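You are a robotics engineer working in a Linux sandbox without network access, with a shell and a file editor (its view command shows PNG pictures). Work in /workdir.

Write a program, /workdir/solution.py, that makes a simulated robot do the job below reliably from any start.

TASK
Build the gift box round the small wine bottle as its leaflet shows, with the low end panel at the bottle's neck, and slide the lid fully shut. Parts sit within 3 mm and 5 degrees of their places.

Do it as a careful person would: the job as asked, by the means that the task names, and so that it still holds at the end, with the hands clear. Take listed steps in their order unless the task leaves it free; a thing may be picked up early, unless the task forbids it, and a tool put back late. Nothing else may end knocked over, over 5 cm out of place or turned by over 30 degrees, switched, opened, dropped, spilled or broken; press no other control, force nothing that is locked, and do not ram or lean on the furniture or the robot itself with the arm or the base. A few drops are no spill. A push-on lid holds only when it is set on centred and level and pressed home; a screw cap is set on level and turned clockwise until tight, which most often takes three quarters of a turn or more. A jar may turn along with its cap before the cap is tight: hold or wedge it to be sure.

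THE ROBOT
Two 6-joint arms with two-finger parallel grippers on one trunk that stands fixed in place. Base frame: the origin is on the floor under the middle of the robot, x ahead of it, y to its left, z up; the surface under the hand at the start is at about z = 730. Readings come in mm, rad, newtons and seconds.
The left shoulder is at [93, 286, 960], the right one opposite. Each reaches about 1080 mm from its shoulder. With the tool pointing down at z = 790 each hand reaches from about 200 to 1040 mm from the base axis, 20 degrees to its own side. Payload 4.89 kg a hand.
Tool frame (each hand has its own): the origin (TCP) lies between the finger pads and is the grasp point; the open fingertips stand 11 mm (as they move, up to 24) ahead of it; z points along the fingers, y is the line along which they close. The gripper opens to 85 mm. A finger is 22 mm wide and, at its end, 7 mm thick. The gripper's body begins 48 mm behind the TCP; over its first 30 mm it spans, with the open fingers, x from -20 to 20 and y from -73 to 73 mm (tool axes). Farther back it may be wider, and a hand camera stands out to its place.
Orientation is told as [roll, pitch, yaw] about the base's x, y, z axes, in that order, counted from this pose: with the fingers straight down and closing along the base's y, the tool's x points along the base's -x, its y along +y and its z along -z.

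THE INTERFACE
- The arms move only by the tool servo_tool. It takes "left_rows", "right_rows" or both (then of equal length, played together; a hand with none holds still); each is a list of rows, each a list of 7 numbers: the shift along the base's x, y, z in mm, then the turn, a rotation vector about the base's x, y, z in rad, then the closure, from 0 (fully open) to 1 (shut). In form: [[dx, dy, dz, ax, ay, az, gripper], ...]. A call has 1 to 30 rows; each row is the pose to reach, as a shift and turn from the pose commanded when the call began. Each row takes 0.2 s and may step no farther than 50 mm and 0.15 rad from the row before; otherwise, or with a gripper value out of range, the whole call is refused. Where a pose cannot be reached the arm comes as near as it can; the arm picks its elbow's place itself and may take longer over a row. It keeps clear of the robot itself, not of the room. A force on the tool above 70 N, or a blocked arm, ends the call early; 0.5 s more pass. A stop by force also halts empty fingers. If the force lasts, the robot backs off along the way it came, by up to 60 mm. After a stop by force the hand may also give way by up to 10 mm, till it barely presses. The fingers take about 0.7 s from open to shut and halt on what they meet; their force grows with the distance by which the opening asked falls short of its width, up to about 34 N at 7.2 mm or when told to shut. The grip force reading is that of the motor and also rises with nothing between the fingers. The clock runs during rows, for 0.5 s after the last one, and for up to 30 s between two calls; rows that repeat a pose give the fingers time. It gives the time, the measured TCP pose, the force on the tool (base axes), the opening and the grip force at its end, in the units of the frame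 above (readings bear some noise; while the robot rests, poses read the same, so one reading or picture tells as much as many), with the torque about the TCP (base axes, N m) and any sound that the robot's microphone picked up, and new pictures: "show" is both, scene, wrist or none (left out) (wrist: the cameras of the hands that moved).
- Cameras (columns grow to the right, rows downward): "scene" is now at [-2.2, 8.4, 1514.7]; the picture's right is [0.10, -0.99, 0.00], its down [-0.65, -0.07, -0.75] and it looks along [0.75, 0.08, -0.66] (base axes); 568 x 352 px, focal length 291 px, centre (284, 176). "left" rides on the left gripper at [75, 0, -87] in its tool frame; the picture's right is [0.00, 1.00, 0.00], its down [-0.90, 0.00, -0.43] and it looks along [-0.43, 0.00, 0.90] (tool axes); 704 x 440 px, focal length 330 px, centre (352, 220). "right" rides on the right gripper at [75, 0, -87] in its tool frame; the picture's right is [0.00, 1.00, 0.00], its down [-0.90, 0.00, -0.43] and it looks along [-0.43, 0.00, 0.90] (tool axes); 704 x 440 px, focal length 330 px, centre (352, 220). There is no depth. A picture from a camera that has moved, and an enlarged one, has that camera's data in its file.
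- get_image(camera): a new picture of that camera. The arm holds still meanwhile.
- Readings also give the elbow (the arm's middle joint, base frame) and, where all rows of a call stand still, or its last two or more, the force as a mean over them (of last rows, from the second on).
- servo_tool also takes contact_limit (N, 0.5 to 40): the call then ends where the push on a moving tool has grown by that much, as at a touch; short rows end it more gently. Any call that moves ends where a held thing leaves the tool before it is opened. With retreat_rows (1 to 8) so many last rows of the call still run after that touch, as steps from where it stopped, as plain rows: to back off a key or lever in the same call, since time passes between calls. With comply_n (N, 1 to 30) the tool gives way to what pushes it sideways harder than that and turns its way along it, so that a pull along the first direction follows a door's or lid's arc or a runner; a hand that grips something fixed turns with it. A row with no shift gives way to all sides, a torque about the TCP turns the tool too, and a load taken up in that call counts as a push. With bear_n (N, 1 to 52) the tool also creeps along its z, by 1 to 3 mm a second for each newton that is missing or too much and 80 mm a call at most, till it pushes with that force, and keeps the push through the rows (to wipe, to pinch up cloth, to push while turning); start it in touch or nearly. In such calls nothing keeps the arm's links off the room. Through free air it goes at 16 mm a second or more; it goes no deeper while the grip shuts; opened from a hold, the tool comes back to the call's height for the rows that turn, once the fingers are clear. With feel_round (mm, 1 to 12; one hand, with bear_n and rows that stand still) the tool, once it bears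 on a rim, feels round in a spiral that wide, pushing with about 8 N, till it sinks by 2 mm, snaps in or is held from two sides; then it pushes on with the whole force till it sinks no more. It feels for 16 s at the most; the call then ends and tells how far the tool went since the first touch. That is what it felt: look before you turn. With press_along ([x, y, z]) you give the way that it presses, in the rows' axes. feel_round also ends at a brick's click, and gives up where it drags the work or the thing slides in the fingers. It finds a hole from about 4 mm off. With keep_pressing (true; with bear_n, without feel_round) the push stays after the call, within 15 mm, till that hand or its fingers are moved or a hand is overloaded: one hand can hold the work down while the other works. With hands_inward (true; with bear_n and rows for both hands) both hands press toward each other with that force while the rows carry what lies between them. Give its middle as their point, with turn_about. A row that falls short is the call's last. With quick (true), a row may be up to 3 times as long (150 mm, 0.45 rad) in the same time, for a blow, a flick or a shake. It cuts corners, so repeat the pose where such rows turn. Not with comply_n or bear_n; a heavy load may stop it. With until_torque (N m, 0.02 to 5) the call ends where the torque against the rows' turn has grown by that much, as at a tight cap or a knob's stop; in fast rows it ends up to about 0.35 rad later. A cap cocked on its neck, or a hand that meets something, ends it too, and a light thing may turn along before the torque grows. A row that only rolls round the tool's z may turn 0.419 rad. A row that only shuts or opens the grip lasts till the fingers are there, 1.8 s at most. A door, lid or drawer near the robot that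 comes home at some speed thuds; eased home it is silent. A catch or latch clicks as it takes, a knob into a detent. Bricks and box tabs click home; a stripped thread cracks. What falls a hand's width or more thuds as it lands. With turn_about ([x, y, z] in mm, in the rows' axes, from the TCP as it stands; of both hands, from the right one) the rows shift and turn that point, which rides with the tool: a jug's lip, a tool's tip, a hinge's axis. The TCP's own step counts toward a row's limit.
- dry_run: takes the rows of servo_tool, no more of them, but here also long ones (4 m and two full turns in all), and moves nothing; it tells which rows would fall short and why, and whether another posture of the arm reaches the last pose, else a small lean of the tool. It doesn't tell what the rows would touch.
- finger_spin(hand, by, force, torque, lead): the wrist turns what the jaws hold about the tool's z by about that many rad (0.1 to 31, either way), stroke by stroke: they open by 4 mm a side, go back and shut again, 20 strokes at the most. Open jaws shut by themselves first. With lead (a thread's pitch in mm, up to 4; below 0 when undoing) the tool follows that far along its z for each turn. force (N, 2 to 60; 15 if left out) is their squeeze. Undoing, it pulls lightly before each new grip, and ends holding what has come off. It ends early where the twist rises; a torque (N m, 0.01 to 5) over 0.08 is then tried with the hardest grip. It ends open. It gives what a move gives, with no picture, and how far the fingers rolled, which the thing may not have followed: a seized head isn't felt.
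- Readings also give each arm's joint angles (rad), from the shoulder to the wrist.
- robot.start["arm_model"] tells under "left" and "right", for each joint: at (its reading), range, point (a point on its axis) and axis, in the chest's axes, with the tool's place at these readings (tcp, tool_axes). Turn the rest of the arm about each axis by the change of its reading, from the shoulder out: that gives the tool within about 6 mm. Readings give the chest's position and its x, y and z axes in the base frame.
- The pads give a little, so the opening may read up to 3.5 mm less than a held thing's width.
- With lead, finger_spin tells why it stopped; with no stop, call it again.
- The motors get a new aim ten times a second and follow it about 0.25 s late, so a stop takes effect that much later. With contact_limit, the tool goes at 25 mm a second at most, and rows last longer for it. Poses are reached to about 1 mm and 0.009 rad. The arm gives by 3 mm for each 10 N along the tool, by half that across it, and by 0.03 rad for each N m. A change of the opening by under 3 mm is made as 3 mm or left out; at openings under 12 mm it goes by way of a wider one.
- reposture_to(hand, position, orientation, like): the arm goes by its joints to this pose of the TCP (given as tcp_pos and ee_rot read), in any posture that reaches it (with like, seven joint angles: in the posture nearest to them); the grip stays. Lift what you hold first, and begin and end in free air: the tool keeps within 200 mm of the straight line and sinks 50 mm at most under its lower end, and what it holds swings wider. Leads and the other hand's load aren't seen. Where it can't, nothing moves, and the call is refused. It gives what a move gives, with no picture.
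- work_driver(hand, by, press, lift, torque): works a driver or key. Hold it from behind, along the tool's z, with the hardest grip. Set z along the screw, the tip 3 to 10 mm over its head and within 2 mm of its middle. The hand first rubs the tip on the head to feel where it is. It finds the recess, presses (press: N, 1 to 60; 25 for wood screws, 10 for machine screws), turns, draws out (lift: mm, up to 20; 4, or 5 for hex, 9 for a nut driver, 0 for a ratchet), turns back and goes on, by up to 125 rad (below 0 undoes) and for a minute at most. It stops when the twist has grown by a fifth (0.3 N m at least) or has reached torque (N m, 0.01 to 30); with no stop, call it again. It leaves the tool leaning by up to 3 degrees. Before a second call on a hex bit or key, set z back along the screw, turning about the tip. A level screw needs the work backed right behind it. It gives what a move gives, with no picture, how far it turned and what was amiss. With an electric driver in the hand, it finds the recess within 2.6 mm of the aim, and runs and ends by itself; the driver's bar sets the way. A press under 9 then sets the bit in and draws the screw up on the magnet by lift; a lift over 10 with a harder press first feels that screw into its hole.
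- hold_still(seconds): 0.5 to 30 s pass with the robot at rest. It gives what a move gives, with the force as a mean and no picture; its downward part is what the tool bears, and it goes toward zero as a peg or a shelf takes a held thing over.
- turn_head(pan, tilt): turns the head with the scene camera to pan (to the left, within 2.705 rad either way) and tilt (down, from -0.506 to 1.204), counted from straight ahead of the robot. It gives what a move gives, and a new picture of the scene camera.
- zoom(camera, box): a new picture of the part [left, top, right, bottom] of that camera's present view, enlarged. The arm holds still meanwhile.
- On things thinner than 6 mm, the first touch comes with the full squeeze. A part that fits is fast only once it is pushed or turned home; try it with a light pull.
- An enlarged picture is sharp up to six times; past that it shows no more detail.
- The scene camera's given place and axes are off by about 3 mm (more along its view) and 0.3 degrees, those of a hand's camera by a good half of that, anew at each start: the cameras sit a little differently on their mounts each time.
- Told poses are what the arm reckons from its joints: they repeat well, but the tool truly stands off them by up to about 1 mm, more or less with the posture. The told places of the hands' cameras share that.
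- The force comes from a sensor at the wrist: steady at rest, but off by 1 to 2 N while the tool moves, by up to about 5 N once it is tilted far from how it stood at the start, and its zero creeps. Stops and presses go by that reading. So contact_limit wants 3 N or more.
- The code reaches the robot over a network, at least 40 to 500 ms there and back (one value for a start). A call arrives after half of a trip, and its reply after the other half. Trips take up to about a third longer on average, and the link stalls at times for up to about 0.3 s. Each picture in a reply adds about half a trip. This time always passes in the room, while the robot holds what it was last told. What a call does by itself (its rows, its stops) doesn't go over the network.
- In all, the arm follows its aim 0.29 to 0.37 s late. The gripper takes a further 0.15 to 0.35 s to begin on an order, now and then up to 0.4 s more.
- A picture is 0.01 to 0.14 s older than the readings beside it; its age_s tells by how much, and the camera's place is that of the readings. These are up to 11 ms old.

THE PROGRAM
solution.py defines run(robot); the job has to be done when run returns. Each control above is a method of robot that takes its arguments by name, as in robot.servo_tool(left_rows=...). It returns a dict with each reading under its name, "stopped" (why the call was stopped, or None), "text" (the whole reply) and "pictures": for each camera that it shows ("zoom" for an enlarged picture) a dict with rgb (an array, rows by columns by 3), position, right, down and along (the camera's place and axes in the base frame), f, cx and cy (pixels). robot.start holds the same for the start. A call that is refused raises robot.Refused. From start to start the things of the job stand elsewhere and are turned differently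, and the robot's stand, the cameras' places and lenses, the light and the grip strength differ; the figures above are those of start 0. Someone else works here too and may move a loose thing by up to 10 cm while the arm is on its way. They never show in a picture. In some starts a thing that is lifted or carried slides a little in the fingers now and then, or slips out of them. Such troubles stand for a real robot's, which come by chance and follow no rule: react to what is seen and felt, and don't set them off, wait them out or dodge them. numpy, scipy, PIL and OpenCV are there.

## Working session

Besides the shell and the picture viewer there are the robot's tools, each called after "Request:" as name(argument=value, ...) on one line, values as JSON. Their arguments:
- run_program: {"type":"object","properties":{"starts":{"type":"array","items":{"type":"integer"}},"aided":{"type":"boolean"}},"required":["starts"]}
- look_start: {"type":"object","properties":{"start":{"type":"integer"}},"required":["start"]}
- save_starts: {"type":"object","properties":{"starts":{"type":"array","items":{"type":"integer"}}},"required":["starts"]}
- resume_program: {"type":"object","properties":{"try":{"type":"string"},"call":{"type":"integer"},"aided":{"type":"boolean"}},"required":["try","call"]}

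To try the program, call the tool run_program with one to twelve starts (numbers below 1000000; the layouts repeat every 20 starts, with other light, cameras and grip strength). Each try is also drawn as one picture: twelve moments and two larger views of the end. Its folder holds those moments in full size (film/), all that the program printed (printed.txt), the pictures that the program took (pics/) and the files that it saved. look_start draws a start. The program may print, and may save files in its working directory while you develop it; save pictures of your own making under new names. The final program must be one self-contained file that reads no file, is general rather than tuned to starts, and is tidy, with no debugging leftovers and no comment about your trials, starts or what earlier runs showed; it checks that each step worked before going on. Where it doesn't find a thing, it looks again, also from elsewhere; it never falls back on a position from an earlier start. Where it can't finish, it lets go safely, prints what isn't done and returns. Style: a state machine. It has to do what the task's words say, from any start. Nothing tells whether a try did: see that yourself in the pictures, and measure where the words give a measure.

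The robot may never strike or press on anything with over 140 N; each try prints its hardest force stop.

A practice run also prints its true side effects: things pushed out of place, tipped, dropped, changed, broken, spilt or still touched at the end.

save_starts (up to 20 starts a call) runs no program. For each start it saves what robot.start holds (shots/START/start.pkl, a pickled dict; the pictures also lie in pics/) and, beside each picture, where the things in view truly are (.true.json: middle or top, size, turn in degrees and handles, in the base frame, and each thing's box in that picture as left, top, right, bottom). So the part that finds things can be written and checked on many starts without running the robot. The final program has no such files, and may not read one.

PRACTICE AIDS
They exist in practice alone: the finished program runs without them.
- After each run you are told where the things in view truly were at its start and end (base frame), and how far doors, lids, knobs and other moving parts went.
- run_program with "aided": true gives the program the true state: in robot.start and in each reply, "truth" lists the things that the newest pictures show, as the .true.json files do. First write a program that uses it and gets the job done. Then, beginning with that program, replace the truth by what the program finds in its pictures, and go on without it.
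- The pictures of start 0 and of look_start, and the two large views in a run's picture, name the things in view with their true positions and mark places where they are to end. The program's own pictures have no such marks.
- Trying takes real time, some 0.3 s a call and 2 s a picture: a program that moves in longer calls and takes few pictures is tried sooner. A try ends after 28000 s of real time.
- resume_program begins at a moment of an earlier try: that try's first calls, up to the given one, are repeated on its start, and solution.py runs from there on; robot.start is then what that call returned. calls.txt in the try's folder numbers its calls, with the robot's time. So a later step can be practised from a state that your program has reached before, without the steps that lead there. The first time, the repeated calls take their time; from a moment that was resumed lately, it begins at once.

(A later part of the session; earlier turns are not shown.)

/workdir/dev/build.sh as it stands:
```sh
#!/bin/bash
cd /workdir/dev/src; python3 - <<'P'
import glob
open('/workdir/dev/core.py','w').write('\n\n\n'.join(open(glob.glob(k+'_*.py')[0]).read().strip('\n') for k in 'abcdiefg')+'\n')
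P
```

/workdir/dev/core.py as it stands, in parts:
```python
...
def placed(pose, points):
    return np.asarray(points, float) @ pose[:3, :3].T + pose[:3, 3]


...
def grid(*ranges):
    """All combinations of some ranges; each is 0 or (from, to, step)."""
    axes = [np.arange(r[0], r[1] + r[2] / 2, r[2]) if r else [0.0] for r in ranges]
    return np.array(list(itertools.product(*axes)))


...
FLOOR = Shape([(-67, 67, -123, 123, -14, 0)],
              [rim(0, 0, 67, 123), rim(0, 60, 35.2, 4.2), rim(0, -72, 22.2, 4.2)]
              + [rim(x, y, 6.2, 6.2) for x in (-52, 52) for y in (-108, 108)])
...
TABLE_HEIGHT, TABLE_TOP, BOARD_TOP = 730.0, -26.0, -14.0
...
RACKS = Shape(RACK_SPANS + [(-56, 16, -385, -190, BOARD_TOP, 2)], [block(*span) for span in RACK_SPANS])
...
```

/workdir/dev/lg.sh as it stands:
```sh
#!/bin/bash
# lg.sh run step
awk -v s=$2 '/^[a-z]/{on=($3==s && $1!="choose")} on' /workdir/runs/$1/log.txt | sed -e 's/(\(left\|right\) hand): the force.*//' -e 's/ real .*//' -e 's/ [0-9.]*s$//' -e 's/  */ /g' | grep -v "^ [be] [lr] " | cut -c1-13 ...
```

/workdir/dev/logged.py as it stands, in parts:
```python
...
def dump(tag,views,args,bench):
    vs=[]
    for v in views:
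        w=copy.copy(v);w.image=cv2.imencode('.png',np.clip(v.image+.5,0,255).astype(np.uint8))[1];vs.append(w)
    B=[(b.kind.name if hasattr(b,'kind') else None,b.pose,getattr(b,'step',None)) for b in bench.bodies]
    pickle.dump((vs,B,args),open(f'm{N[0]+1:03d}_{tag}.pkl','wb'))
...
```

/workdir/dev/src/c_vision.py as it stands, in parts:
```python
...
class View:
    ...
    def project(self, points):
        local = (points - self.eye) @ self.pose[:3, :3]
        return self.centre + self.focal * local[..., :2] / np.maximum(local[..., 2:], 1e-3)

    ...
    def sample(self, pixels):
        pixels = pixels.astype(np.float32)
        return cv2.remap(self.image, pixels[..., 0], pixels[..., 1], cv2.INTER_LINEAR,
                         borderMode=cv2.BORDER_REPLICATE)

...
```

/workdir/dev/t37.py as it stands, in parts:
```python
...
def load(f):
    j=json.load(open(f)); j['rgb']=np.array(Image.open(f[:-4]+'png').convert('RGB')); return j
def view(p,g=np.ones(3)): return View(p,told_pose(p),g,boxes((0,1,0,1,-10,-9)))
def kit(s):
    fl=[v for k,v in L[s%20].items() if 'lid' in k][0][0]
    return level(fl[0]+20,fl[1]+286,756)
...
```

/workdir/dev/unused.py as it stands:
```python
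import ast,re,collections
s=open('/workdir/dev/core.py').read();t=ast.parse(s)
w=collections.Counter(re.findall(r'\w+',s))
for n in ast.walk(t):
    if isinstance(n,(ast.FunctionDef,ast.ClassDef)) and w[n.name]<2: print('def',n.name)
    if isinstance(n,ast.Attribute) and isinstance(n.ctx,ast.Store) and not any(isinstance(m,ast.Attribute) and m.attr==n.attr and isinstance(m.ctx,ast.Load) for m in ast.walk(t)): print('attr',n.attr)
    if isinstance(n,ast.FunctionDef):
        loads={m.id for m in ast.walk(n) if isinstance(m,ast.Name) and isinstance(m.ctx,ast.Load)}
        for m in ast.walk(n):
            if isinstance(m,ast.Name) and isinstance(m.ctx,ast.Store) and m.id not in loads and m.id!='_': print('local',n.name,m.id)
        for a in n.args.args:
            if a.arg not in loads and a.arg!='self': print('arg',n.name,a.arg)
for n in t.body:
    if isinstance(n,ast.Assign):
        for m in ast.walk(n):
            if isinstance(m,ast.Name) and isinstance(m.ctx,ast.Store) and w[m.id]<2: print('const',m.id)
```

```bash
cd /workdir/dev; cat > t40.py <<'EOF'
from t37 import *
def stats(p,K):
    v=view(p)
    g=grid((-160,130,5),(-430,430,5),0)+BOARD_TOP*Z
    laid=np.concatenate([FLOOR.solids,RACKS.solids])
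    bare=~((np.abs(g[:,None,:2]-laid[:,3,:2])<laid[:,4,:2]+15).all(-1).any(-1))
    px=v.project(placed(K,g[bare]));px=px[((px>3)&(px<v.size-4)).all(1)]
    col=[np.nan]*3
    if len(px)>50:
        c=np.log(v.sample(px[None])[0]+5);r=c[:,0]-c[:,1];b=c[:,2]-c[:,1]
        ok=(r<-0.12)&(r>-.55)&(np.abs(b)<.3)&(c[:,1]>4)
        if ok.sum()>40: col=[np.median(r[ok]),np.median(b[ok]),np.median(c[ok,1])]
    G=p['rgb'][...,1].astype(np.float32)
    lap=cv2.filter2D(G,-1,np.array([[1,-2,1],[-2,4,-2],[1,-2,1]],np.float32))
    noise=np.median(np.abs(lap))/6/.675
    g1=np.hypot(*np.gradient(cv2.GaussianBlur(G,(0,0),.6)));g2=np.hypot(*np.gradient(cv2.GaussianBlur(G,(0,0),2.5)))
    m=g2>np.percentile(g2,97)
    sharp=np.percentile(g1[m]/g2[m],85)
    return [*col,noise,sharp,p['f'],np.log(np.median(G)+5)]
rows={}
for d in sorted(glob.glob('/workdir/shots/70*')):
    s=int(d.split('/')[-1]);st=pickle.load(open(d+'/start.pkl','rb'))
    rows[s]=[stats(st['pictures'][n],kit(s)) for n in ('scene','left','right')]
old={}
for d in sorted(glob.glob('/workdir/runs/0[34]*_start*')):
    s=int(d.split('start')[1])
    if int(d.split('/')[-1][:3])<33 or s in old or not os.path.exists(d+'/pics/000_left.json'): continue
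    old[s]=[stats(load(d+'/pics/000_%s.json'%n),kit(s)) for n in ('scene','left','right')]
S=np.array(list(rows));A=np.array(list(rows.values()));O=np.array(list(old.values()))
pickle.dump((rows,old),open('/tmp/cams.pkl','wb'))
np.set_printoptions(precision=2,suppress=True,linewidth=170)
print(len(O),'tried')
for c,n in enumerate(('scene','left','right')):
    for k,m in enumerate(('red','blue','bright','noise','sharp','f','median')):
        a=A[:,c,k];ok=~np.isnan(a);o=np.argsort(a[ok]);s=S[ok][o];a=a[ok][o]
        print('%-6s%-7s n%3d tried %.2f..%.2f | low'%(n,m,ok.sum(),np.nanmin(O[:,c,k]),np.nanmax(O[:,c,k])),' '.join('%d:%.2f'%(x-70000,y) for x,y in zip(s[:3],a[:3])),'| high',' '.join('%d:%.2f'%(x-70000,y) for x,y in zip(s[-3:],a[-3:])))
EOF
OMP_NUM_THREADS=1 python3 t40.py
```

```text
70 tried
scene red     n200 tried -0.42..-0.25 | low 174:-0.43 182:-0.42 163:-0.41 | high 110:-0.24 12:-0.24 170:-0.21
scene blue    n200 tried -0.14..0.14 | low 131:-0.07 97:-0.05 150:-0.05 | high 182:0.10 0:0.11 80:0.11
scene bright  n200 tried 4.47..5.19 | low 76:4.34 40:4.55 32:4.58 | high 85:5.21 86:5.21 89:5.27
scene noise   n200 tried 0.49..1.73 | low 13:0.49 26:0.49 65:0.49 | high 111:1.73 105:1.73 71:1.73
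scene sharp   n200 tried 2.92..3.72 | low 26:2.82 14:2.90 32:2.90 | high 145:3.70 12:3.70 180:3.78
scene f       n200 tried 210.60..291.70 | low 137:210.20 52:211.00 63:211.00 | high 139:291.40 23:291.80 35:292.10
scene median  n200 tried 4.19..4.69 | low 76:4.09 32:4.11 40:4.13 | high 163:4.72 86:4.75 85:4.75
left  red     n200 tried -0.42..-0.23 | low 163:-0.44 5:-0.44 142:-0.43 | high 131:-0.24 89:-0.21 141:-0.16
left  blue    n200 tried -0.09..0.12 | low 89:-0.06 97:-0.06 47:-0.06 | high 139:0.11 194:0.12 80:0.12
left  bright  n200 tried 4.41..5.18 | low 95:4.45 33:4.60 56:4.62 | high 187:5.26 167:5.29 29:5.31
left  noise   n200 tried 0.49..1.23 | low 1:0.49 2:0.49 6:0.49 | high 145:1.23 151:1.23 199:1.23
left  sharp   n200 tried 2.33..3.69 | low 91:2.32 83:2.35 37:2.38 | high 115:3.62 116:3.66 7:3.68
left  f       n200 tried 329.70..329.70 | low 0:329.70 1:329.70 2:329.70 | high 197:329.70 198:329.70 199:329.70
left  median  n200 tried 4.13..4.79 | low 145:4.16 42:4.17 95:4.17 | high 179:4.87 97:4.89 104:4.91
right red     n200 tried -0.47..-0.14 | low 36:-0.43 163:-0.42 18:-0.42 | high 21:-0.26 132:-0.25 43:-0.14
right blue    n200 tried -0.06..0.14 | low 43:-0.09 21:-0.06 106:-0.05 | high 103:0.11 148:0.12 49:0.13
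right bright  n200 tried 4.52..5.06 | low 161:4.16 119:4.36 195:4.46 | high 170:5.11 132:5.13 7:5.14
right noise   n200 tried 0.49..1.23 | low 1:0.49 6:0.49 5:0.49 | high 168:1.23 146:1.23 199:1.23
right sharp   n200 tried 2.17..3.55 | low 104:2.17 48:2.23 11:2.23 | high 111:3.60 82:3.63 171:3.65
right f       n200 tried 329.70..329.70 | low 0:329.70 1:329.70 2:329.70 | high 197:329.70 198:329.70 199:329.70
right median  n200 tried 4.23..4.87 | low 161:3.87 0:4.25 32:4.26 | high 116:4.87 173:4.93 88:5.00
```

```bash
cd /workdir; cp dev/shim.py solution.py; cat solution.py; rm -rf runs/00* runs/01* 2>/dev/null
```

```text
import sys; sys.path.insert(0,'/workdir/dev'); import logged
def run(robot): logged.run(robot, lambda job,n: job.setbacks[job.step]>9)
```

Request:
run_program(starts=[60011,70089,70076,70029,70161,70043,70141,70007,70163,70026,70104,70085])

```text
start 60011: the program ran to its end; ended at 900 s after 404 calls; force stops 0; side effects: none; picture: runs/052_start60011/film.png
truly, at the start (base frame, mm): grooved walnut corner post middle [555.0, -145.0, 790.0], turned 0.0 degrees; grooved walnut corner post middle [555.0, -195.0, 790.0], turned -90.0 degrees; grooved walnut corner post middle [555.0, -245.0, 790.0], turned -90.0 degrees; grooved walnut corner post middle [555.0, -295.0, 790.0], turned -180.0 degrees; railed side panel middle [686.0, 370.0, 785.0], turned -90.0 degrees; railed side panel middle [741.0, 370.0, 785.0], turned -90.0 degrees; tall end panel middle [625.0, 306.0, 785.0], turned -90.0 degrees; low end panel middle [625.0, 434.0, 779.0], turned -90.0 degrees; bottle neck cradle middle [570.0, 306.0, 766.0], turned -90.0 degrees; bottle foot cradle middle [570.0, 545.0, 734.0], turned 165.0 degrees;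 small wine bottle middle [770.0, -367.0, 840.0], turned -90.0 degrees; small sliding lid middle [665.0, -216.0, 769.0], turned -90.0 degrees; mortised gift box floor middle [685.0, 70.0, 749.0], turned -90.0 degrees; teal kit board middle [670.0, 70.0, 748.0], turned -90.0 degrees; ice pail leaflet middle [939.0, -155.0, 863.0], turned -90.0 degrees
truly, at the end (base frame, mm): grooved walnut corner post middle [737.0, 177.0, 790.0], turned 180.0 degrees; grooved walnut corner post middle [736.0, -39.0, 790.0], turned 90.0 degrees; grooved walnut corner post middle [633.0, 177.0, 790.0], turned -90.0 degrees; grooved walnut corner post middle [632.0, -39.0, 790.0], turned 0.0 degrees; railed side panel middle [732.0, 69.0, 794.0], turned 90.0 degrees; railed side panel middle [638.0, 69.0, 794.0], turned -90.0 degrees; tall end panel middle [685.0, 177.0, 794.0], turned 0.0 degrees; low end panel middle [684.0, -39.0, 788.0], turned -180.0 degrees; bottle neck cradle middle [684.0, -3.0, 767.0], turned 180.0 degrees; bottle foot cradle middle [685.0, 129.0, 762.0], turned 0.0 degrees; small wine bottle middle [685.0, 69.0, 788.0], turned 179.0 degrees; small sliding lid middle [685.0, 63.0, 831.0], turned -90.0 degrees
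Setback: the corner post sticks 5 mm before its seat
Setback: the corner post sticks 6 mm before its seat
Setback: the corner post sticks 6 mm before its seat
The gift box is built and its lid is shut.
setbacks [1, 0, 0, 2, 0, 0, 0, 0, 0, 0, 0, 0, 0] real 1067

start 70089: the program ran to its end; ended at 717 s after 382 calls; force stops 0; side effects: none; picture: runs/052_start70089/film.png
truly, at the start (base frame, mm): grooved walnut corner post middle [655.0, -195.0, 790.0], turned 0.0 degrees; grooved walnut corner post middle [655.0, -245.0, 790.0], turned -90.0 degrees; grooved walnut corner post middle [655.0, -295.0, 790.0], turned -90.0 degrees; grooved walnut corner post middle [655.0, -345.0, 790.0], turned -180.0 degrees; railed side panel middle [786.0, 320.0, 785.0], turned -90.0 degrees; railed side panel middle [841.0, 320.0, 785.0], turned -90.0 degrees; tall end panel middle [725.0, 256.0, 785.0], turned -90.0 degrees; low end panel middle [725.0, 384.0, 779.0], turned -90.0 degrees; bottle neck cradle middle [670.0, 256.0, 766.0], turned -90.0 degrees; bottle foot cradle middle [642.0, 177.0, 756.0], turned -40.0 degrees; small wine bottle middle [866.0, -411.0, 840.0], turned 67.0 degrees; small sliding lid middle [765.0, -266.0, 769.0], turned -90.0 degrees; teal kit board middle [770.0, 20.0, 748.0], turned -90.0 degrees; mortised gift box floor middle [785.0, 20.0, 749.0], turned -90.0 degrees
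truly, at the end (base frame, mm): grooved walnut corner post middle [836.0, 129.0, 790.0], turned 180.0 degrees; grooved walnut corner post middle [836.0, -87.0, 790.0], turned 90.0 degrees; grooved walnut corner post middle [732.0, 129.0, 790.0], turned -90.0 degrees; grooved walnut corner post middle [732.0, -87.0, 790.0], turned 0.0 degrees; railed side panel middle [831.0, 21.0, 794.0], turned 90.0 degrees; railed side panel middle [737.0, 21.0, 794.0], turned -90.0 degrees; tall end panel middle [785.0, 129.0, 794.0], turned 0.0 degrees; low end panel middle [784.0, -87.0, 788.0], turned 180.0 degrees; bottle neck cradle middle [784.0, -51.0, 767.0], turned 180.0 degrees; small wine bottle middle [784.0, 20.0, 788.0], turned 0.0 degrees; small sliding lid middle [784.0, 15.0, 831.0], turned -90.0 degrees
Setback: the corner post sticks 6 mm before its seat
Setback: the corner post sticks 6 mm before its seat
Setback: the corner post sticks 6 mm before its seat
The gift box is built and its lid is shut.
setbacks [0, 0, 2, 1, 0, 0, 0, 0, 0, 0, 0, 0, 0] real 944

start 70076: the program ran to its end; ended at 759 s after 371 calls; force stops 0; side effects: none; picture: runs/052_start70076/film.png
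truly, at the start (base frame, mm): grooved walnut corner post middle [605.0, -295.0, 790.0], turned 0.0 degrees; grooved walnut corner post middle [605.0, -345.0, 790.0], turned -90.0 degrees; grooved walnut corner post middle [605.0, -395.0, 790.0], turned -90.0 degrees; grooved walnut corner post middle [605.0, -445.0, 790.0], turned -180.0 degrees; railed side panel middle [736.0, 220.0, 785.0], turned -90.0 degrees; railed side panel middle [791.0, 220.0, 785.0], turned -90.0 degrees; tall end panel middle [675.0, 156.0, 785.0], turned -90.0 degrees; low end panel middle [675.0, 284.0, 779.0], turned -90.0 degrees; bottle neck cradle middle [620.0, 156.0, 766.0], turned -90.0 degrees; bottle foot cradle middle [840.0, 68.0, 756.0], turned 86.0 degrees; small wine bottle middle [835.0, -459.0, 840.0], turned -132.0 degrees; small sliding lid middle [715.0, -366.0, 769.0], turned -90.0 degrees; teal kit board middle [720.0, -80.0, 748.0], turned -90.0 degrees; mortised gift box floor middle [735.0, -80.0, 749.0], turned -90.0 degrees
truly, at the end (base frame, mm): grooved walnut corner post middle [786.0, 29.0, 790.0], turned 180.0 degrees; grooved walnut corner post middle [787.0, -187.0, 790.0], turned 90.0 degrees; grooved walnut corner post middle [683.0, 29.0, 790.0], turned -90.0 degrees; grooved walnut corner post middle [683.0, -187.0, 790.0], turned 0.0 degrees; railed side panel middle [781.0, -79.0, 794.0], turned 90.0 degrees; railed side panel middle [688.0, -79.0, 794.0], turned -90.0 degrees; tall end panel middle [735.0, 29.0, 794.0], turned 0.0 degrees; low end panel middle [735.0, -187.0, 788.0], turned -180.0 degrees; small wine bottle middle [735.0, -78.0, 788.0], turned -180.0 degrees; small sliding lid middle [735.0, -84.0, 831.0], turned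 -90.0 degrees
Setback: the bottle does not sit in its place
The gift box is built and its lid is shut.
setbacks [0, 0, 0, 0, 0, 0, 0, 1, 0, 0, 0, 0, 0] real 964

start 70029: the program ran to its end; ended at 813 s after 365 calls; force stops 0; side effects: none; picture: runs/052_start70029/film.png
truly, at the start (base frame, mm): grooved walnut corner post middle [655.0, -195.0, 790.0], turned 0.0 degrees; grooved walnut corner post middle [655.0, -245.0, 790.0], turned -90.0 degrees; grooved walnut corner post middle [655.0, -295.0, 790.0], turned -90.0 degrees; grooved walnut corner post middle [655.0, -345.0, 790.0], turned -180.0 degrees; railed side panel middle [786.0, 320.0, 785.0], turned -90.0 degrees; railed side panel middle [841.0, 320.0, 785.0], turned -90.0 degrees; tall end panel middle [725.0, 256.0, 785.0], turned -90.0 degrees; low end panel middle [725.0, 384.0, 779.0], turned -90.0 degrees; bottle neck cradle middle [670.0, 256.0, 766.0], turned -90.0 degrees; bottle foot cradle middle [642.0, 177.0, 756.0], turned -40.0 degrees; small wine bottle middle [866.0, -411.0, 840.0], turned 67.0 degrees; small sliding lid middle [765.0, -266.0, 769.0], turned -90.0 degrees; mortised gift box floor middle [785.0, 20.0, 749.0], turned -90.0 degrees; teal kit board middle [770.0, 20.0, 748.0], turned -90.0 degrees
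truly, at the end (base frame, mm): grooved walnut corner post middle [837.0, 128.0, 790.0], turned 180.0 degrees; grooved walnut corner post middle [837.0, -88.0, 790.0], turned 90.0 degrees; grooved walnut corner post middle [733.0, 128.0, 790.0], turned -90.0 degrees; grooved walnut corner post middle [733.0, -88.0, 790.0], turned 0.0 degrees; railed side panel middle [832.0, 20.0, 794.0], turned 90.0 degrees; railed side panel middle [738.0, 21.0, 794.0], turned -90.0 degrees; tall end panel middle [786.0, 128.0, 794.0], turned 0.0 degrees; low end panel middle [785.0, -88.0, 788.0], turned 180.0 degrees; bottle neck cradle middle [785.0, -52.0, 767.0], turned 180.0 degrees; small wine bottle middle [785.0, 20.0, 788.0], turned 0.0 degrees; small sliding lid middle [785.0, 15.0, 831.0], turned -90.0 degrees
Setback: the corner post sticks 6 mm before its seat
The gift box is built and its lid is shut.
setbacks [0, 1, 0, 0, 0, 0, 0, 0, 0, 0, 0, 0, 0] real 973

start 70161: the program ran to its end; ended at 717 s after 383 calls; force stops 0; side effects: none; picture: runs/052_start70161/film.png
truly, at the start (base frame, mm): grooved walnut corner post middle [605.0, -95.0, 790.0], turned 0.0 degrees; grooved walnut corner post middle [605.0, -145.0, 790.0], turned -90.0 degrees; grooved walnut corner post middle [605.0, -195.0, 790.0], turned -90.0 degrees; grooved walnut corner post middle [605.0, -245.0, 790.0], turned -180.0 degrees; railed side panel middle [736.0, 420.0, 785.0], turned -90.0 degrees; railed side panel middle [791.0, 420.0, 785.0], turned -90.0 degrees; tall end panel middle [675.0, 356.0, 785.0], turned -90.0 degrees; low end panel middle [675.0, 484.0, 779.0], turned -90.0 degrees; bottle neck cradle middle [620.0, 356.0, 766.0],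 turned -90.0 degrees; bottle foot cradle middle [548.0, 511.0, 744.0], turned 97.0 degrees; small wine bottle middle [808.0, -300.0, 840.0], turned 78.0 degrees; small sliding lid middle [715.0, -166.0, 769.0], turned -90.0 degrees; teal kit board middle [720.0, 120.0, 748.0], turned -90.0 degrees; mortised gift box floor middle [735.0, 120.0, 749.0], turned -90.0 degrees
truly, at the end (base frame, mm): grooved walnut corner post middle [786.0, 228.0, 790.0], turned -180.0 degrees; grooved walnut corner post middle [787.0, 12.0, 790.0], turned 90.0 degrees; grooved walnut corner post middle [682.0, 228.0, 790.0], turned -90.0 degrees; grooved walnut corner post middle [683.0, 11.0, 790.0], turned 0.0 degrees; railed side panel middle [781.0, 120.0, 794.0], turned 90.0 degrees; railed side panel middle [688.0, 120.0, 794.0], turned -90.0 degrees; tall end panel middle [735.0, 228.0, 794.0], turned 0.0 degrees; low end panel middle [735.0, 11.0, 788.0], turned -180.0 degrees; bottle neck cradle middle [735.0, 48.0, 767.0], turned 0.0 degrees; bottle foot cradle middle [735.0, 180.0, 762.0], turned 180.0 degrees; small wine bottle middle [735.0, 120.0, 788.0], turned 0.0 degrees; small sliding lid middle [735.0, 114.0, 831.0], turned -90.0 degrees
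Setback: the corner post sticks 6 mm before its seat
Setback: the corner post sticks 6 mm before its seat
Setback: the corner post sticks 6 mm before its seat
The gift box is built and its lid is shut.
setbacks [1, 0, 2, 0, 0, 0, 0, 0, 0, 0, 0, 0, 0] real 914

start 70043: the program ran to its end; ended at 776 s after 400 calls; force stops 0; side effects: none; picture: runs/052_start70043/film.png
truly, at the start (base frame, mm): grooved walnut corner post middle [605.0, -95.0, 790.0], turned 0.0 degrees; grooved walnut corner post middle [605.0, -145.0, 790.0], turned -90.0 degrees; grooved walnut corner post middle [605.0, -195.0, 790.0], turned -90.0 degrees; grooved walnut corner post middle [605.0, -245.0, 790.0], turned -180.0 degrees; railed side panel middle [736.0, 420.0, 785.0], turned -90.0 degrees; railed side panel middle [791.0, 420.0, 785.0], turned -90.0 degrees; tall end panel middle [675.0, 356.0, 785.0], turned -90.0 degrees; low end panel middle [675.0, 484.0, 779.0], turned -90.0 degrees; bottle neck cradle middle [620.0, 356.0, 766.0], turned -90.0 degrees; bottle foot cradle middle [568.0, 161.0, 756.0], turned -30.0 degrees; small wine bottle middle [804.0, -204.0, 840.0], turned -6.0 degrees; small sliding lid middle [715.0, -166.0, 769.0], turned -90.0 degrees; teal kit board middle [720.0, 120.0, 748.0], turned -90.0 degrees; mortised gift box floor middle [735.0, 120.0, 749.0], turned -90.0 degrees
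truly, at the end (base frame, mm): grooved walnut corner post middle [787.0, 228.0, 790.0], turned -180.0 degrees; grooved walnut corner post middle [787.0, 11.0, 790.0], turned 90.0 degrees; grooved walnut corner post middle [683.0, 227.0, 790.0], turned -90.0 degrees; grooved walnut corner post middle [683.0, 11.0, 790.0], turned 0.0 degrees; railed side panel middle [782.0, 120.0, 794.0], turned 90.0 degrees; railed side panel middle [688.0, 120.0, 794.0], turned -90.0 degrees; tall end panel middle [735.0, 228.0, 794.0], turned 0.0 degrees; low end panel middle [735.0, 11.0, 788.0], turned -180.0 degrees; bottle neck cradle middle [735.0, 48.0, 767.0], turned 0.0 degrees; bottle foot cradle middle [735.0, 180.0, 762.0], turned 0.0 degrees; small wine bottle middle [735.0, 120.0, 788.0], turned -180.0 degrees; small sliding lid middle [735.0, 114.0, 831.0], turned -90.0 degrees
Setback: the corner post sticks 6 mm before its seat
Setback: the corner post sticks 6 mm before its seat
The gift box is built and its lid is shut.
setbacks [2, 0, 0, 0, 0, 0, 0, 0, 0, 0, 0, 0, 0] real 992

start 70141: the program ran to its end; ended at 983 s after 452 calls; force stops 0; side effects: none; picture: runs/052_start70141/film.png
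truly, at the start (base frame, mm): grooved walnut corner post middle [605.0, -95.0, 790.0], turned 0.0 degrees; grooved walnut corner post middle [605.0, -145.0, 790.0], turned -90.0 degrees; grooved walnut corner post middle [605.0, -195.0, 790.0], turned -90.0 degrees; grooved walnut corner post middle [605.0, -245.0, 790.0], turned -180.0 degrees; railed side panel middle [736.0, 420.0, 785.0], turned -90.0 degrees; railed side panel middle [791.0, 420.0, 785.0], turned -90.0 degrees; tall end panel middle [675.0, 356.0, 785.0], turned -90.0 degrees; low end panel middle [675.0, 484.0, 779.0], turned -90.0 degrees; bottle neck cradle middle [620.0, 356.0, 766.0], turned -90.0 degrees; bottle foot cradle middle [548.0, 511.0, 744.0], turned 97.0 degrees; small wine bottle middle [808.0, -300.0, 840.0], turned 78.0 degrees; small sliding lid middle [715.0, -166.0, 769.0], turned -90.0 degrees; mortised gift box floor middle [735.0, 120.0, 749.0], turned -90.0 degrees; teal kit board middle [720.0, 120.0, 748.0], turned -90.0 degrees
truly, at the end (base frame, mm): grooved walnut corner post middle [787.0, 227.0, 790.0], turned 180.0 degrees; grooved walnut corner post middle [787.0, 10.0, 790.0], turned 90.0 degrees; grooved walnut corner post middle [683.0, 227.0, 790.0], turned -90.0 degrees; grooved walnut corner post middle [683.0, 11.0, 790.0], turned 0.0 degrees; railed side panel middle [782.0, 119.0, 794.0], turned 90.0 degrees; railed side panel middle [688.0, 119.0, 794.0], turned -90.0 degrees; tall end panel middle [735.0, 228.0, 794.0], turned 0.0 degrees; low end panel middle [735.0, 11.0, 788.0], turned 180.0 degrees; bottle neck cradle middle [735.0, 47.0, 767.0], turned 0.0 degrees; bottle foot cradle middle [735.0, 179.0, 762.0], turned -180.0 degrees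; small wine bottle middle [735.0, 119.0, 788.0], turned 0.0 degrees; small sliding lid middle [735.0, 114.0, 831.0], turned -90.0 degrees
Setback: the corner post has slipped out of the fingers
Setback: the corner post lay in a tight spot
Setback: the corner post has slipped out of the fingers
Setback: the low end panel has slipped out of the fingers
The gift box is built and its lid is shut.
setbacks [0, 0, 3, 1, 0, 0, 0, 0, 0, 0, 1, 0, 0] real 1158

start 70007: the program ran to its end; ended at 875 s after 367 calls; force stops 0; side effects: none; picture: runs/052_start70007/film.png
truly, at the start (base frame, mm): grooved walnut corner post middle [755.0, -145.0, 790.0], turned 0.0 degrees; grooved walnut corner post middle [755.0, -195.0, 790.0], turned -90.0 degrees; grooved walnut corner post middle [755.0, -245.0, 790.0], turned -90.0 degrees; grooved walnut corner post middle [755.0, -295.0, 790.0], turned -180.0 degrees; railed side panel middle [886.0, 370.0, 785.0], turned -90.0 degrees; railed side panel middle [941.0, 370.0, 785.0], turned -90.0 degrees; tall end panel middle [825.0, 306.0, 785.0], turned -90.0 degrees; low end panel middle [825.0, 434.0, 779.0], turned -90.0 degrees; bottle neck cradle middle [770.0, 306.0, 766.0], turned -90.0 degrees; small wine bottle middle [993.0, -322.0, 840.0], turned -164.0 degrees; small sliding lid middle [865.0, -216.0, 769.0], turned -90.0 degrees
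truly, at the end (base frame, mm): grooved walnut corner post middle [937.0, -38.0, 790.0], turned 89.0 degrees; grooved walnut corner post middle [936.0, 178.0, 790.0], turned -180.0 degrees; grooved walnut corner post middle [833.0, 178.0, 790.0], turned -90.0 degrees; grooved walnut corner post middle [833.0, -38.0, 790.0], turned 0.0 degrees; railed side panel middle [932.0, 71.0, 794.0], turned 90.0 degrees; railed side panel middle [838.0, 71.0, 794.0], turned -90.0 degrees; tall end panel middle [885.0, 178.0, 794.0], turned 0.0 degrees; low end panel middle [885.0, -38.0, 788.0], turned -180.0 degrees; small wine bottle middle [885.0, 72.0, 788.0], turned 180.0 degrees; small sliding lid middle [885.0, 65.0, 831.0], turned -90.0 degrees
Setback: the corner post sticks 5 mm before its seat
The gift box is built and its lid is shut.
setbacks [0, 0, 0, 1, 0, 0, 0, 0, 0, 0, 0, 0, 0] real 1087

start 70163: the program ran to its end; ended at 890 s after 416 calls; force stops 0; side effects: none; picture: runs/052_start70163/film.png
truly, at the start (base frame, mm): grooved walnut corner post middle [605.0, -95.0, 790.0], turned 0.0 degrees; grooved walnut corner post middle [605.0, -145.0, 790.0], turned -90.0 degrees; grooved walnut corner post middle [605.0, -195.0, 790.0], turned -90.0 degrees; grooved walnut corner post middle [605.0, -245.0, 790.0], turned -180.0 degrees; railed side panel middle [736.0, 420.0, 785.0], turned -90.0 degrees; railed side panel middle [791.0, 420.0, 785.0], turned -90.0 degrees; tall end panel middle [675.0, 356.0, 785.0], turned -90.0 degrees; low end panel middle [675.0, 484.0, 779.0], turned -90.0 degrees; bottle neck cradle middle [620.0, 356.0, 766.0], turned -90.0 degrees; bottle foot cradle middle [568.0, 161.0, 756.0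], turned -30.0 degrees; small wine bottle middle [804.0, -204.0, 840.0], turned -6.0 degrees; small sliding lid middle [715.0, -166.0, 769.0], turned -90.0 degrees; teal kit board middle [720.0, 120.0, 748.0], turned -90.0 degrees; mortised gift box floor middle [735.0, 120.0, 749.0], turned -90.0 degrees
truly, at the end (base frame, mm): grooved walnut corner post middle [787.0, 228.0, 790.0], turned 180.0 degrees; grooved walnut corner post middle [787.0, 12.0, 790.0], turned 90.0 degrees; grooved walnut corner post middle [683.0, 228.0, 790.0], turned -90.0 degrees; grooved walnut corner post middle [682.0, 12.0, 790.0], turned 0.0 degrees; railed side panel middle [782.0, 120.0, 794.0], turned 90.0 degrees; railed side panel middle [688.0, 119.0, 794.0], turned -90.0 degrees; tall end panel middle [735.0, 228.0, 794.0], turned 0.0 degrees; low end panel middle [735.0, 11.0, 788.0], turned -180.0 degrees; bottle neck cradle middle [735.0, 48.0, 767.0], turned 0.0 degrees; bottle foot cradle middle [735.0, 180.0, 762.0], turned 180.0 degrees; small wine bottle middle [735.0, 121.0, 788.0], turned 180.0 degrees; small sliding lid middle [735.0, 114.0, 831.0], turned -90.0 degrees
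Setback: the side panel has caught and moved in the fingers
The gift box is built and its lid is shut.
setbacks [0, 0, 0, 0, 0, 0, 0, 1, 0, 0, 0, 0, 0] real 1047

start 70026: the program ran to its end; ended at 884 s after 431 calls; force stops 0; side effects: none; picture: runs/052_start70026/film.png
truly, at the start (base frame, mm): grooved walnut corner post middle [655.0, -295.0, 790.0], turned 0.0 degrees; grooved walnut corner post middle [655.0, -345.0, 790.0], turned -90.0 degrees; grooved walnut corner post middle [655.0, -395.0, 790.0], turned -90.0 degrees; grooved walnut corner post middle [655.0, -445.0, 790.0], turned -180.0 degrees; railed side panel middle [786.0, 220.0, 785.0], turned -90.0 degrees; railed side panel middle [841.0, 220.0, 785.0], turned -90.0 degrees; tall end panel middle [725.0, 156.0, 785.0], turned -90.0 degrees; low end panel middle [725.0, 284.0, 779.0], turned -90.0 degrees; bottle neck cradle middle [670.0, 156.0, 766.0], turned -90.0 degrees; bottle foot cradle middle [622.0, 377.0, 734.0], turned 19.0 degrees; small wine bottle middle [877.0, -497.0, 840.0], turned -54.0 degrees; small sliding lid middle [765.0, -366.0, 769.0], turned -90.0 degrees; mortised gift box floor middle [785.0, -80.0, 749.0], turned -90.0 degrees; teal kit board middle [770.0, -80.0, 748.0], turned -90.0 degrees
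truly, at the end (base frame, mm): grooved walnut corner post middle [837.0, 28.0, 790.0], turned 180.0 degrees; grooved walnut corner post middle [837.0, -188.0, 790.0], turned 91.0 degrees; grooved walnut corner post middle [733.0, 28.0, 790.0], turned -90.0 degrees; grooved walnut corner post middle [733.0, -188.0, 790.0], turned 0.0 degrees; railed side panel middle [832.0, -80.0, 794.0], turned 90.0 degrees; railed side panel middle [738.0, -80.0, 794.0], turned -90.0 degrees; tall end panel middle [785.0, 28.0, 794.0], turned 0.0 degrees; low end panel middle [785.0, -188.0, 788.0], turned 0.0 degrees; small wine bottle middle [785.0, -81.0, 788.0], turned 0.0 degrees; small sliding lid middle [785.0, -85.0, 831.0], turned -90.0 degrees
Setback: the corner post sticks 6 mm before its seat
Setback: the corner post sticks 6 mm before its seat
Setback: the corner post has slipped out of the fingers
Setback: the corner post sticks 6 mm before its seat
Setback: the corner post sticks 6 mm before its seat
The gift box is built and its lid is shut.
setbacks [2, 0, 1, 2, 0, 0, 0, 0, 0, 0, 0, 0, 0] real 1088

start 70104: the program ran to its end; ended at 689 s after 358 calls; force stops 0; side effects: none; picture: runs/052_start70104/film.png
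truly, at the start (base frame, mm): grooved walnut corner post middle [655.0, -195.0, 790.0], turned 0.0 degrees; grooved walnut corner post middle [655.0, -245.0, 790.0], turned -90.0 degrees; grooved walnut corner post middle [655.0, -295.0, 790.0], turned -90.0 degrees; grooved walnut corner post middle [655.0, -345.0, 790.0], turned -180.0 degrees; railed side panel middle [786.0, 320.0, 785.0], turned -90.0 degrees; railed side panel middle [841.0, 320.0, 785.0], turned -90.0 degrees; tall end panel middle [725.0, 256.0, 785.0], turned -90.0 degrees; low end panel middle [725.0, 384.0, 779.0], turned -90.0 degrees; bottle neck cradle middle [670.0, 256.0, 766.0], turned -90.0 degrees; bottle foot cradle middle [629.0, 113.0, 756.0], turned -58.0 degrees; small wine bottle middle [860.0, -361.0, 840.0], turned 89.0 degrees; small sliding lid middle [765.0, -266.0, 769.0], turned -90.0 degrees; teal kit board middle [770.0, 20.0, 748.0], turned -90.0 degrees; mortised gift box floor middle [785.0, 20.0, 749.0], turned -90.0 degrees; gift box leaflet middle [1039.0, 245.0, 863.0], turned -90.0 degrees
truly, at the end (base frame, mm): grooved walnut corner post middle [837.0, 127.0, 790.0], turned -180.0 degrees; grooved walnut corner post middle [837.0, -89.0, 790.0], turned 90.0 degrees; grooved walnut corner post middle [733.0, 128.0, 790.0], turned -90.0 degrees; grooved walnut corner post middle [733.0, -88.0, 790.0], turned 0.0 degrees; railed side panel middle [832.0, 20.0, 794.0], turned 90.0 degrees; railed side panel middle [738.0, 20.0, 794.0], turned -90.0 degrees; tall end panel middle [785.0, 128.0, 794.0], turned 0.0 degrees; low end panel middle [785.0, -88.0, 788.0], turned 180.0 degrees; bottle neck cradle middle [785.0, -52.0, 767.0], turned 180.0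 degrees; small wine bottle middle [785.0, 19.0, 788.0], turned -179.0 degrees; small sliding lid middle [785.0, 14.0, 831.0], turned -90.0 degrees
The gift box is built and its lid is shut.
setbacks [0, 0, 0, 0, 0, 0, 0, 0, 0, 0, 0, 0, 0] real 894

start 70085: the program ran to its end; ended at 781 s after 415 calls; force stops 0; side effects: none; picture: runs/052_start70085/film.png
truly, at the start (base frame, mm): grooved walnut corner post middle [555.0, -195.0, 790.0], turned 0.0 degrees; grooved walnut corner post middle [555.0, -245.0, 790.0], turned -90.0 degrees; grooved walnut corner post middle [555.0, -295.0, 790.0], turned -90.0 degrees; grooved walnut corner post middle [555.0, -345.0, 790.0], turned -180.0 degrees; railed side panel middle [686.0, 320.0, 785.0], turned -90.0 degrees; railed side panel middle [741.0, 320.0, 785.0], turned -90.0 degrees; tall end panel middle [625.0, 256.0, 785.0], turned -90.0 degrees; low end panel middle [625.0, 384.0, 779.0], turned -90.0 degrees; bottle neck cradle middle [570.0, 256.0, 766.0], turned -90.0 degrees; bottle foot cradle middle [495.0, 433.0, 734.0], turned 78.0 degrees; small wine bottle middle [682.0, -549.0, 756.0], turned 0.0 degrees; small sliding lid middle [665.0, -266.0, 769.0], turned -90.0 degrees; ice pail leaflet middle [939.0, -205.0, 863.0], turned -90.0 degrees; teal kit board middle [670.0, 20.0, 748.0], turned -90.0 degrees; gift box leaflet middle [939.0, 245.0, 863.0], turned -90.0 degrees; mortised gift box floor middle [685.0, 20.0, 749.0], turned -90.0 degrees
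truly, at the end (base frame, mm): grooved walnut corner post middle [737.0, 129.0, 790.0], turned -180.0 degrees; grooved walnut corner post middle [737.0, -87.0, 790.0], turned 90.0 degrees; grooved walnut corner post middle [633.0, 129.0, 790.0], turned -89.0 degrees; grooved walnut corner post middle [633.0, -87.0, 790.0], turned 0.0 degrees; railed side panel middle [732.0, 21.0, 794.0], turned 90.0 degrees; railed side panel middle [638.0, 21.0, 794.0], turned -90.0 degrees; tall end panel middle [685.0, 129.0, 794.0], turned 0.0 degrees; low end panel middle [685.0, -87.0, 788.0], turned -180.0 degrees; bottle neck cradle middle [685.0, -51.0, 767.0], turned -180.0 degrees; bottle foot cradle middle [685.0, 81.0, 762.0], turned -180.0 degrees; small wine bottle middle [685.0, 20.0, 788.0], turned 0.0 degrees; small sliding lid middle [686.0, 16.0, 831.0], turned -90.0 degrees
Setback: the corner post sticks 5 mm before its seat
Setback: the corner post sticks 5 mm before its seat
Setback: the corner post sticks 6 mm before its seat
Setback: the corner post sticks 6 mm before its seat
Setback: the corner post sticks 9 mm before its seat
The gift box is built and its lid is shut.
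setbacks [0, 4, 0, 1, 0, 0, 0, 0, 0, 0, 0, 0, 0] real 991
```

```bash
cd /workdir; cat dev/brief.py; python3 dev/brief.py 052_start70076 052_start70029 052_start70089 052_start70161 052_start70007 052_start70085 | cut -c1-150 | head -120
```

```text
import sys,re,glob,numpy as np
for a in sys.argv[1:]:
  for d in sorted(glob.glob('/workdir/runs/'+a+'*')):
    print('==',d.split('/')[-1]);st='';pk=[]
    for l in open(d+'/log.txt'):
        l=l.rstrip()
        if not l.startswith(' '):
            if pk: print(' ',st,pk) if len(pk)>3 else 0;pk=[]
            st=' '.join(l.split()[:5:2]);
            if l.startswith('review'): print(' ',st)
            continue
        m=re.match(r'\s+(\d+) (\w+) d \[(.*?)\] \[(.*?)\] sup (\[.*?\]) (\S*)',l)
        if l.startswith('     w '):
            v=eval('['+l[7:].replace(') (','),(')+']');pk.append(v[arm=='right'][0])
        if '   plan' in l: arm='right' if ' right ' in l else 'left'
        if m:
            k=m.group(2);dd=np.array(m.group(3).split(),float);r=np.array(m.group(4).split(),float)
            if k in('kit','head'): continue
            if np.linalg.norm(dd)>(1.7 if k=='seated' else 3.5) or np.linalg.norm(r)>2.5 or float(m.group(6))<.65: print(' ',st,re.sub(r'\s+',' ',l).split(' at ')[0][:125])
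        elif 'SETBACK' in l or ' old ' in l or 'FORCED' in l: print(' ',st,re.sub(r'\s+',' ',l)[:95])
        elif l.startswith('   !') and 'changed by as much' not in l: print(' ',st,re.sub(r'\s+',' ',l)[22:70])
        elif re.search('locate [34]',l) and (not st.startswith('search 0') or float(l.split()[-2])<150):
            print(' ',st,re.sub(r'\s+',' ',l)[:120])
        elif 'plan' in l and (float(l.split('cost')[1].split()[0])>6 or 'False' in l): print(' ',st,re.sub(r'\s+',' ',l))
    print('  end',st)
== 052_start70076
  search 0 24  9 locate 4 bottle [ 833. -459. 840.] [ 0. -0. 1.] 100 148.07 28.5s
  choose 5 162  plan bottle right cost 7.1 [ 0. 6. 84.] [ 0. -0.7 -0.7] w 52.0 72.0 True
  approach 6 162  33 loose d [-0.3 -1. 0.4] [-0.4 0.3 -5.1] sup [0.83, 0.0] 0.83
  align 6 169  34 held d [ 0.9 -4.3 -0.8] [ 0.4 -0. 0.1] sup [0.0, 0.63, 0.67] 0.65
  inspect 6 180  36 seated d [-0.5 2.8 0.4] [-0.1 -0. -0.3] sup [0.67, 0.95, 0.8] 0.81
  review 7 183
  review 7 183  37 seated d [ 0.1 3.1 -0.3] [-1.1 0. -0.3] sup [0.91, 0.88] 0.9
  review 7 183  SETBACK the bottle does not sit in its place
  inspect 6 199  40 old 5 d [ 0.3 -0.8 -0.3] [ 2. 0.1 -0.1] 0.8
  inspect 7 234  47 old 6 d [0.5 1.3 0.2] [-0.6 0. -0.2] 0.87
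  inspect 8 266  53 old 6 d [0.4 1.5 0.5] [-0.6 -0. -0. ] 0.84
  inspect 9 298  59 old 6 d [ 0.1 1.9 -0.5] [-0.8 -0. 0.2] 0.87
  inspect 10 330  65 old 6 d [ 0.2 2.2 -0.2] [-0.6 -0. 0.2] 0.85
  end finish 12 369
== 052_start70029
  insert 1 85  SETBACK the corner post sticks 6 mm before its seat
  choose 5 177  plan bottle right cost 7.4 [ 0. 6.7 83.2] [ 0. -0.8 -0.6] w 52.0 72.0 True
  end finish 12 363
== 052_start70089
  insert 2 104  SETBACK the corner post sticks 6 mm before its seat
  insert 2 113  SETBACK the corner post sticks 6 mm before its seat
  insert 3 141  SETBACK the corner post sticks 6 mm before its seat
  choose 5 194  plan bottle right cost 7.4 [ 0. 6.7 83.2] [ 0. -0.8 -0.6] w 52.0 72.0 True
  end finish 12 380
== 052_start70161
  search 0 24  9 locate 4 bottle [ 809.6 -300.8 840. ] [-0. -0. 1.] 20 116.44 30.3s
  insert 0 65  SETBACK the corner post sticks 6 mm before its seat
  insert 2 112  SETBACK the corner post sticks 6 mm before its seat
  insert 2 121  SETBACK the corner post sticks 6 mm before its seat
  choose 5 195  plan bottle right cost 8.0 [ 0. 6.7 83.2] [ 0. -0.8 -0.6] w 52.0 72.0 True
  inspect 7 246  44 old 4 d [ 0.2 0.1 -0.1] [-0.4 0.3 0.1] 0.6
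  inspect 10 342  59 old 0 d [0. 0. 2.6] [-0.1 -0. 0.1] 0.63
  end finish 12 381
== 052_start70007
  choose 1 94  plan corner post left cost 6.5 [ 0. -6. 71.3] [ 0. 0.5 -0.9] w 18.0 38.0 True
  insert 3 127  SETBACK the corner post sticks 5 mm before its seat
  choose 5 178  plan bottle right cost 8.7 [ 0. 6. 84.] [ 0. -0.7 -0.7] w 52.0 72.0 True
  choose 6 197  plan side panel left cost 8.3 [59. 5. 80.] [-0.5 0. -0.9] w 16.0 36.0 True
  inspect 8 262  48 old 6 d [0.8 1.8 0.4] [-0.2 -0. -0.2] 0.85
  inspect 9 294  54 old 6 d [0.3 2.3 0.8] [-0.1 0. -0. ] 0.85
  inspect 10 326  60 old 6 d [0.1 2.2 0.9] [ 0. -0. 0.1] 0.86
  end finish 12 365
== 052_start70085
  insert 1 84  SETBACK the corner post sticks 5 mm before its seat
  insert 1 93  SETBACK the corner post sticks 5 mm before its seat
  insert 1 102  SETBACK the corner post sticks 6 mm before its seat
  insert 1 111  SETBACK the corner post sticks 6 mm before its seat
  insert 3 154  SETBACK the corner post sticks 9 mm before its seat
  choose 3 169  plan foot cradle left cost 5.6 [ 0. 13.2 19. ] [ 0. -1. 0.] w 70.0 85.0 False
  align 7 252  44 held d [ 0.4 -0.1 -4.5] [ 0.1 -0.4 0.1] sup [0.99, 0.95, 0.85] 0.91
  end finish 12 413
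```

```bash
cd /workdir; bash dev/lg.sh 052_start70076 6 | cut -c1-170 | head -50;  bash dev/lg.sh 052_start70076 7 | cut -c1-170 | head -14
```

```text
approach step 6 call 162 t 355
 33 loose d [-0.3 -1. 0.4] [-0.4 0.3 -5.1] sup [0.83, 0.0] 0.83 at [ 832.7 -460. 840.4]
grip step 6 call 165 t 366
 f [ 835. -454.1 826.1] [-0.4 1.3 -0.4] [-18. -3. 3.]
 opening 51.6
lift step 6 call 167 t 373
 f [ 834.5 -454.1 856.1] [-0.6 0.9 -4.9] [-17. -5. 4.]
carry step 6 call 168 t 375
align step 6 call 169 t 382
 33 box d [-0.5 0.1 -0.2] [-0. -0. -0.] sup [0.84, 0.81, 0.93] 0.88 at [733.3 -79.7 749.4]
 34 held d [ 0.9 -4.3 -0.8] [ 0.4 -0. 0.1] sup [0.0, 0.63, 0.67] 0.65 at [735.4 -85.3 820.3]
 f [733.5 -61.9 826.7] [-0.6 -0.6 -2.8] [-12. -6. -3.]
 34 box d [-0.1 -0.1 -0.1] [0. 0. 0.] sup [0.75, 0.79, 0.93] 0.87 at [733.2 -79.7 749.4]
 35 held d [-0.3 1.3 0.5] [ 0. -0.2 0.2] sup [0.0, 0.72, 0.7] 0.71 at [733. -79.4 821.2]
 f [733.8 -63.7 826. ] [-0.9 -0.2 -2.9] [-13. -8. -6.]
insert step 6 call 177 t 390
 f [734.4 -63.2 793.8] [-1.1 -0.2 -2. ] [-16. -12. -11.]
 short -0.3
release step 6 call 178 t 394
inspect step 6 call 180 t 398
 35 box d [ 0.2 -0.2 -0.4] [0. 0. 0.] sup [0.92, 0.91, 0.88] 0.86 at [733.3 -80. 749. ]
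 36 seated d [-0.5 2.8 0.4] [-0.1 -0. -0.3] sup [0.67, 0.95, 0.8] 0.81 at [732.8 -78.2 788.4]
approach step 6 call 187 t 407
 38 loose d [ 0. -0.1 0. ] [ 0.4 -0. 0.1] sup [0.89, 0.95] 0.92 at [733.6 -77.8 788.1]
grip step 6 call 190 t 415
 f [735. -57.1 798.7] [-0.8 0. 0.5] [ 1. -11. 0.]
 opening 51.6
align step 6 call 192 t 422
 38 box d [ 0. -0.1 0.1] [-0. 0.1 0.1] sup [0.97, 0.92, 0.89] 0.87 at [733.6 -79.9 749.4]
 39 held d [-0.7 0.6 2.1] [ 0.1 0. -0. ] sup [0.0, 0.96, 0.76] 0.89 at [732.8 -77.7 790.5]
 f [735.4 -60. 799.2] [-2.3 2.4 2.8] [-36. -1. -10.]
insert step 6 call 196 t 426
 f [735.4 -60.3 799.2] [-1.4 2.5 3.7] [-36. -9. -7.]
 short 1.8
release step 6 call 197 t 427
inspect step 6 call 199 t 431
 39 box d [ 0.1 0.3 -0.1] [-0. 0.1 0. ] sup [0.8, 0.92, 0.95] 0.86 at [733.7 -79.6 749.6]
 40 old 5 d [ 0.3 -0.8 -0.3] [ 2. 0.1 -0.1] 0.8
 41 seated d [0.2 0.8 0.7] [-0.2 -0. 0. ] sup [0.83, 0.95, 0.82] 0.87 at [733.9 -79.7 789.2]
review step 7 call 183 t 398
 36 box d [0.3 0.2 0.3] [-0. -0.2 -0.1] sup [0.81, 0.92] 0.85 at [733.6 -79.8 749.3]
 37 seated d [ 0.1 3.1 -0.3] [-1.1 0. -0.3] sup [0.91, 0.88] 0.9 at [733.6 -77.7 788. ]
 SETBACK the bottle does not sit in its place
recover step 7 call 187 t 407
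approach step 7 call 204 t 443
 42 loose d [ 2.3 0.3 -0.4] [ 0.1 -0.1 0. ] sup [0.92, 0.99] 0.96 at [736.3 219.7 784.6]
grip step 7 call 207 t 449
 f [736.6 168.9 829.4] [-0.9 0. 0. ] [ 0. -11. 1.]
 opening 16.0
lift step 7 call 209 t 456
 f [736.6 168.8 878.8] [-1.3 0.4 -1. ] [ -9. -18. 1.]
carry step 7 call 210 t 459
align step 7 call 212 t 467
```

```bash
cd /workdir; bash dev/build.sh; awk 'length>120' dev/core.py; python3 dev/unused.py; cp dev/core.py solution.py; cp dev/core.py dev/final_053.py; md5sum solution.py; head -c 400 solution.py
```

```text
def __len__
arg plan_shove step
attr weight
597c1920467d00bbf7f22877cc5be6d6  solution.py
"""Builds the wine gift box round its bottle, in the order of the leaflet, and slides the lid shut.

Every thing has a model made of boxes and edges. The edges are fitted to the pictures to tell
where it is; the boxes tell what hides it and what a hand would run into. Lengths are in mm,
angles in degrees unless they are named as rad, poses are 4 x 4 matrices in the base frame.
"""
import contextli
```

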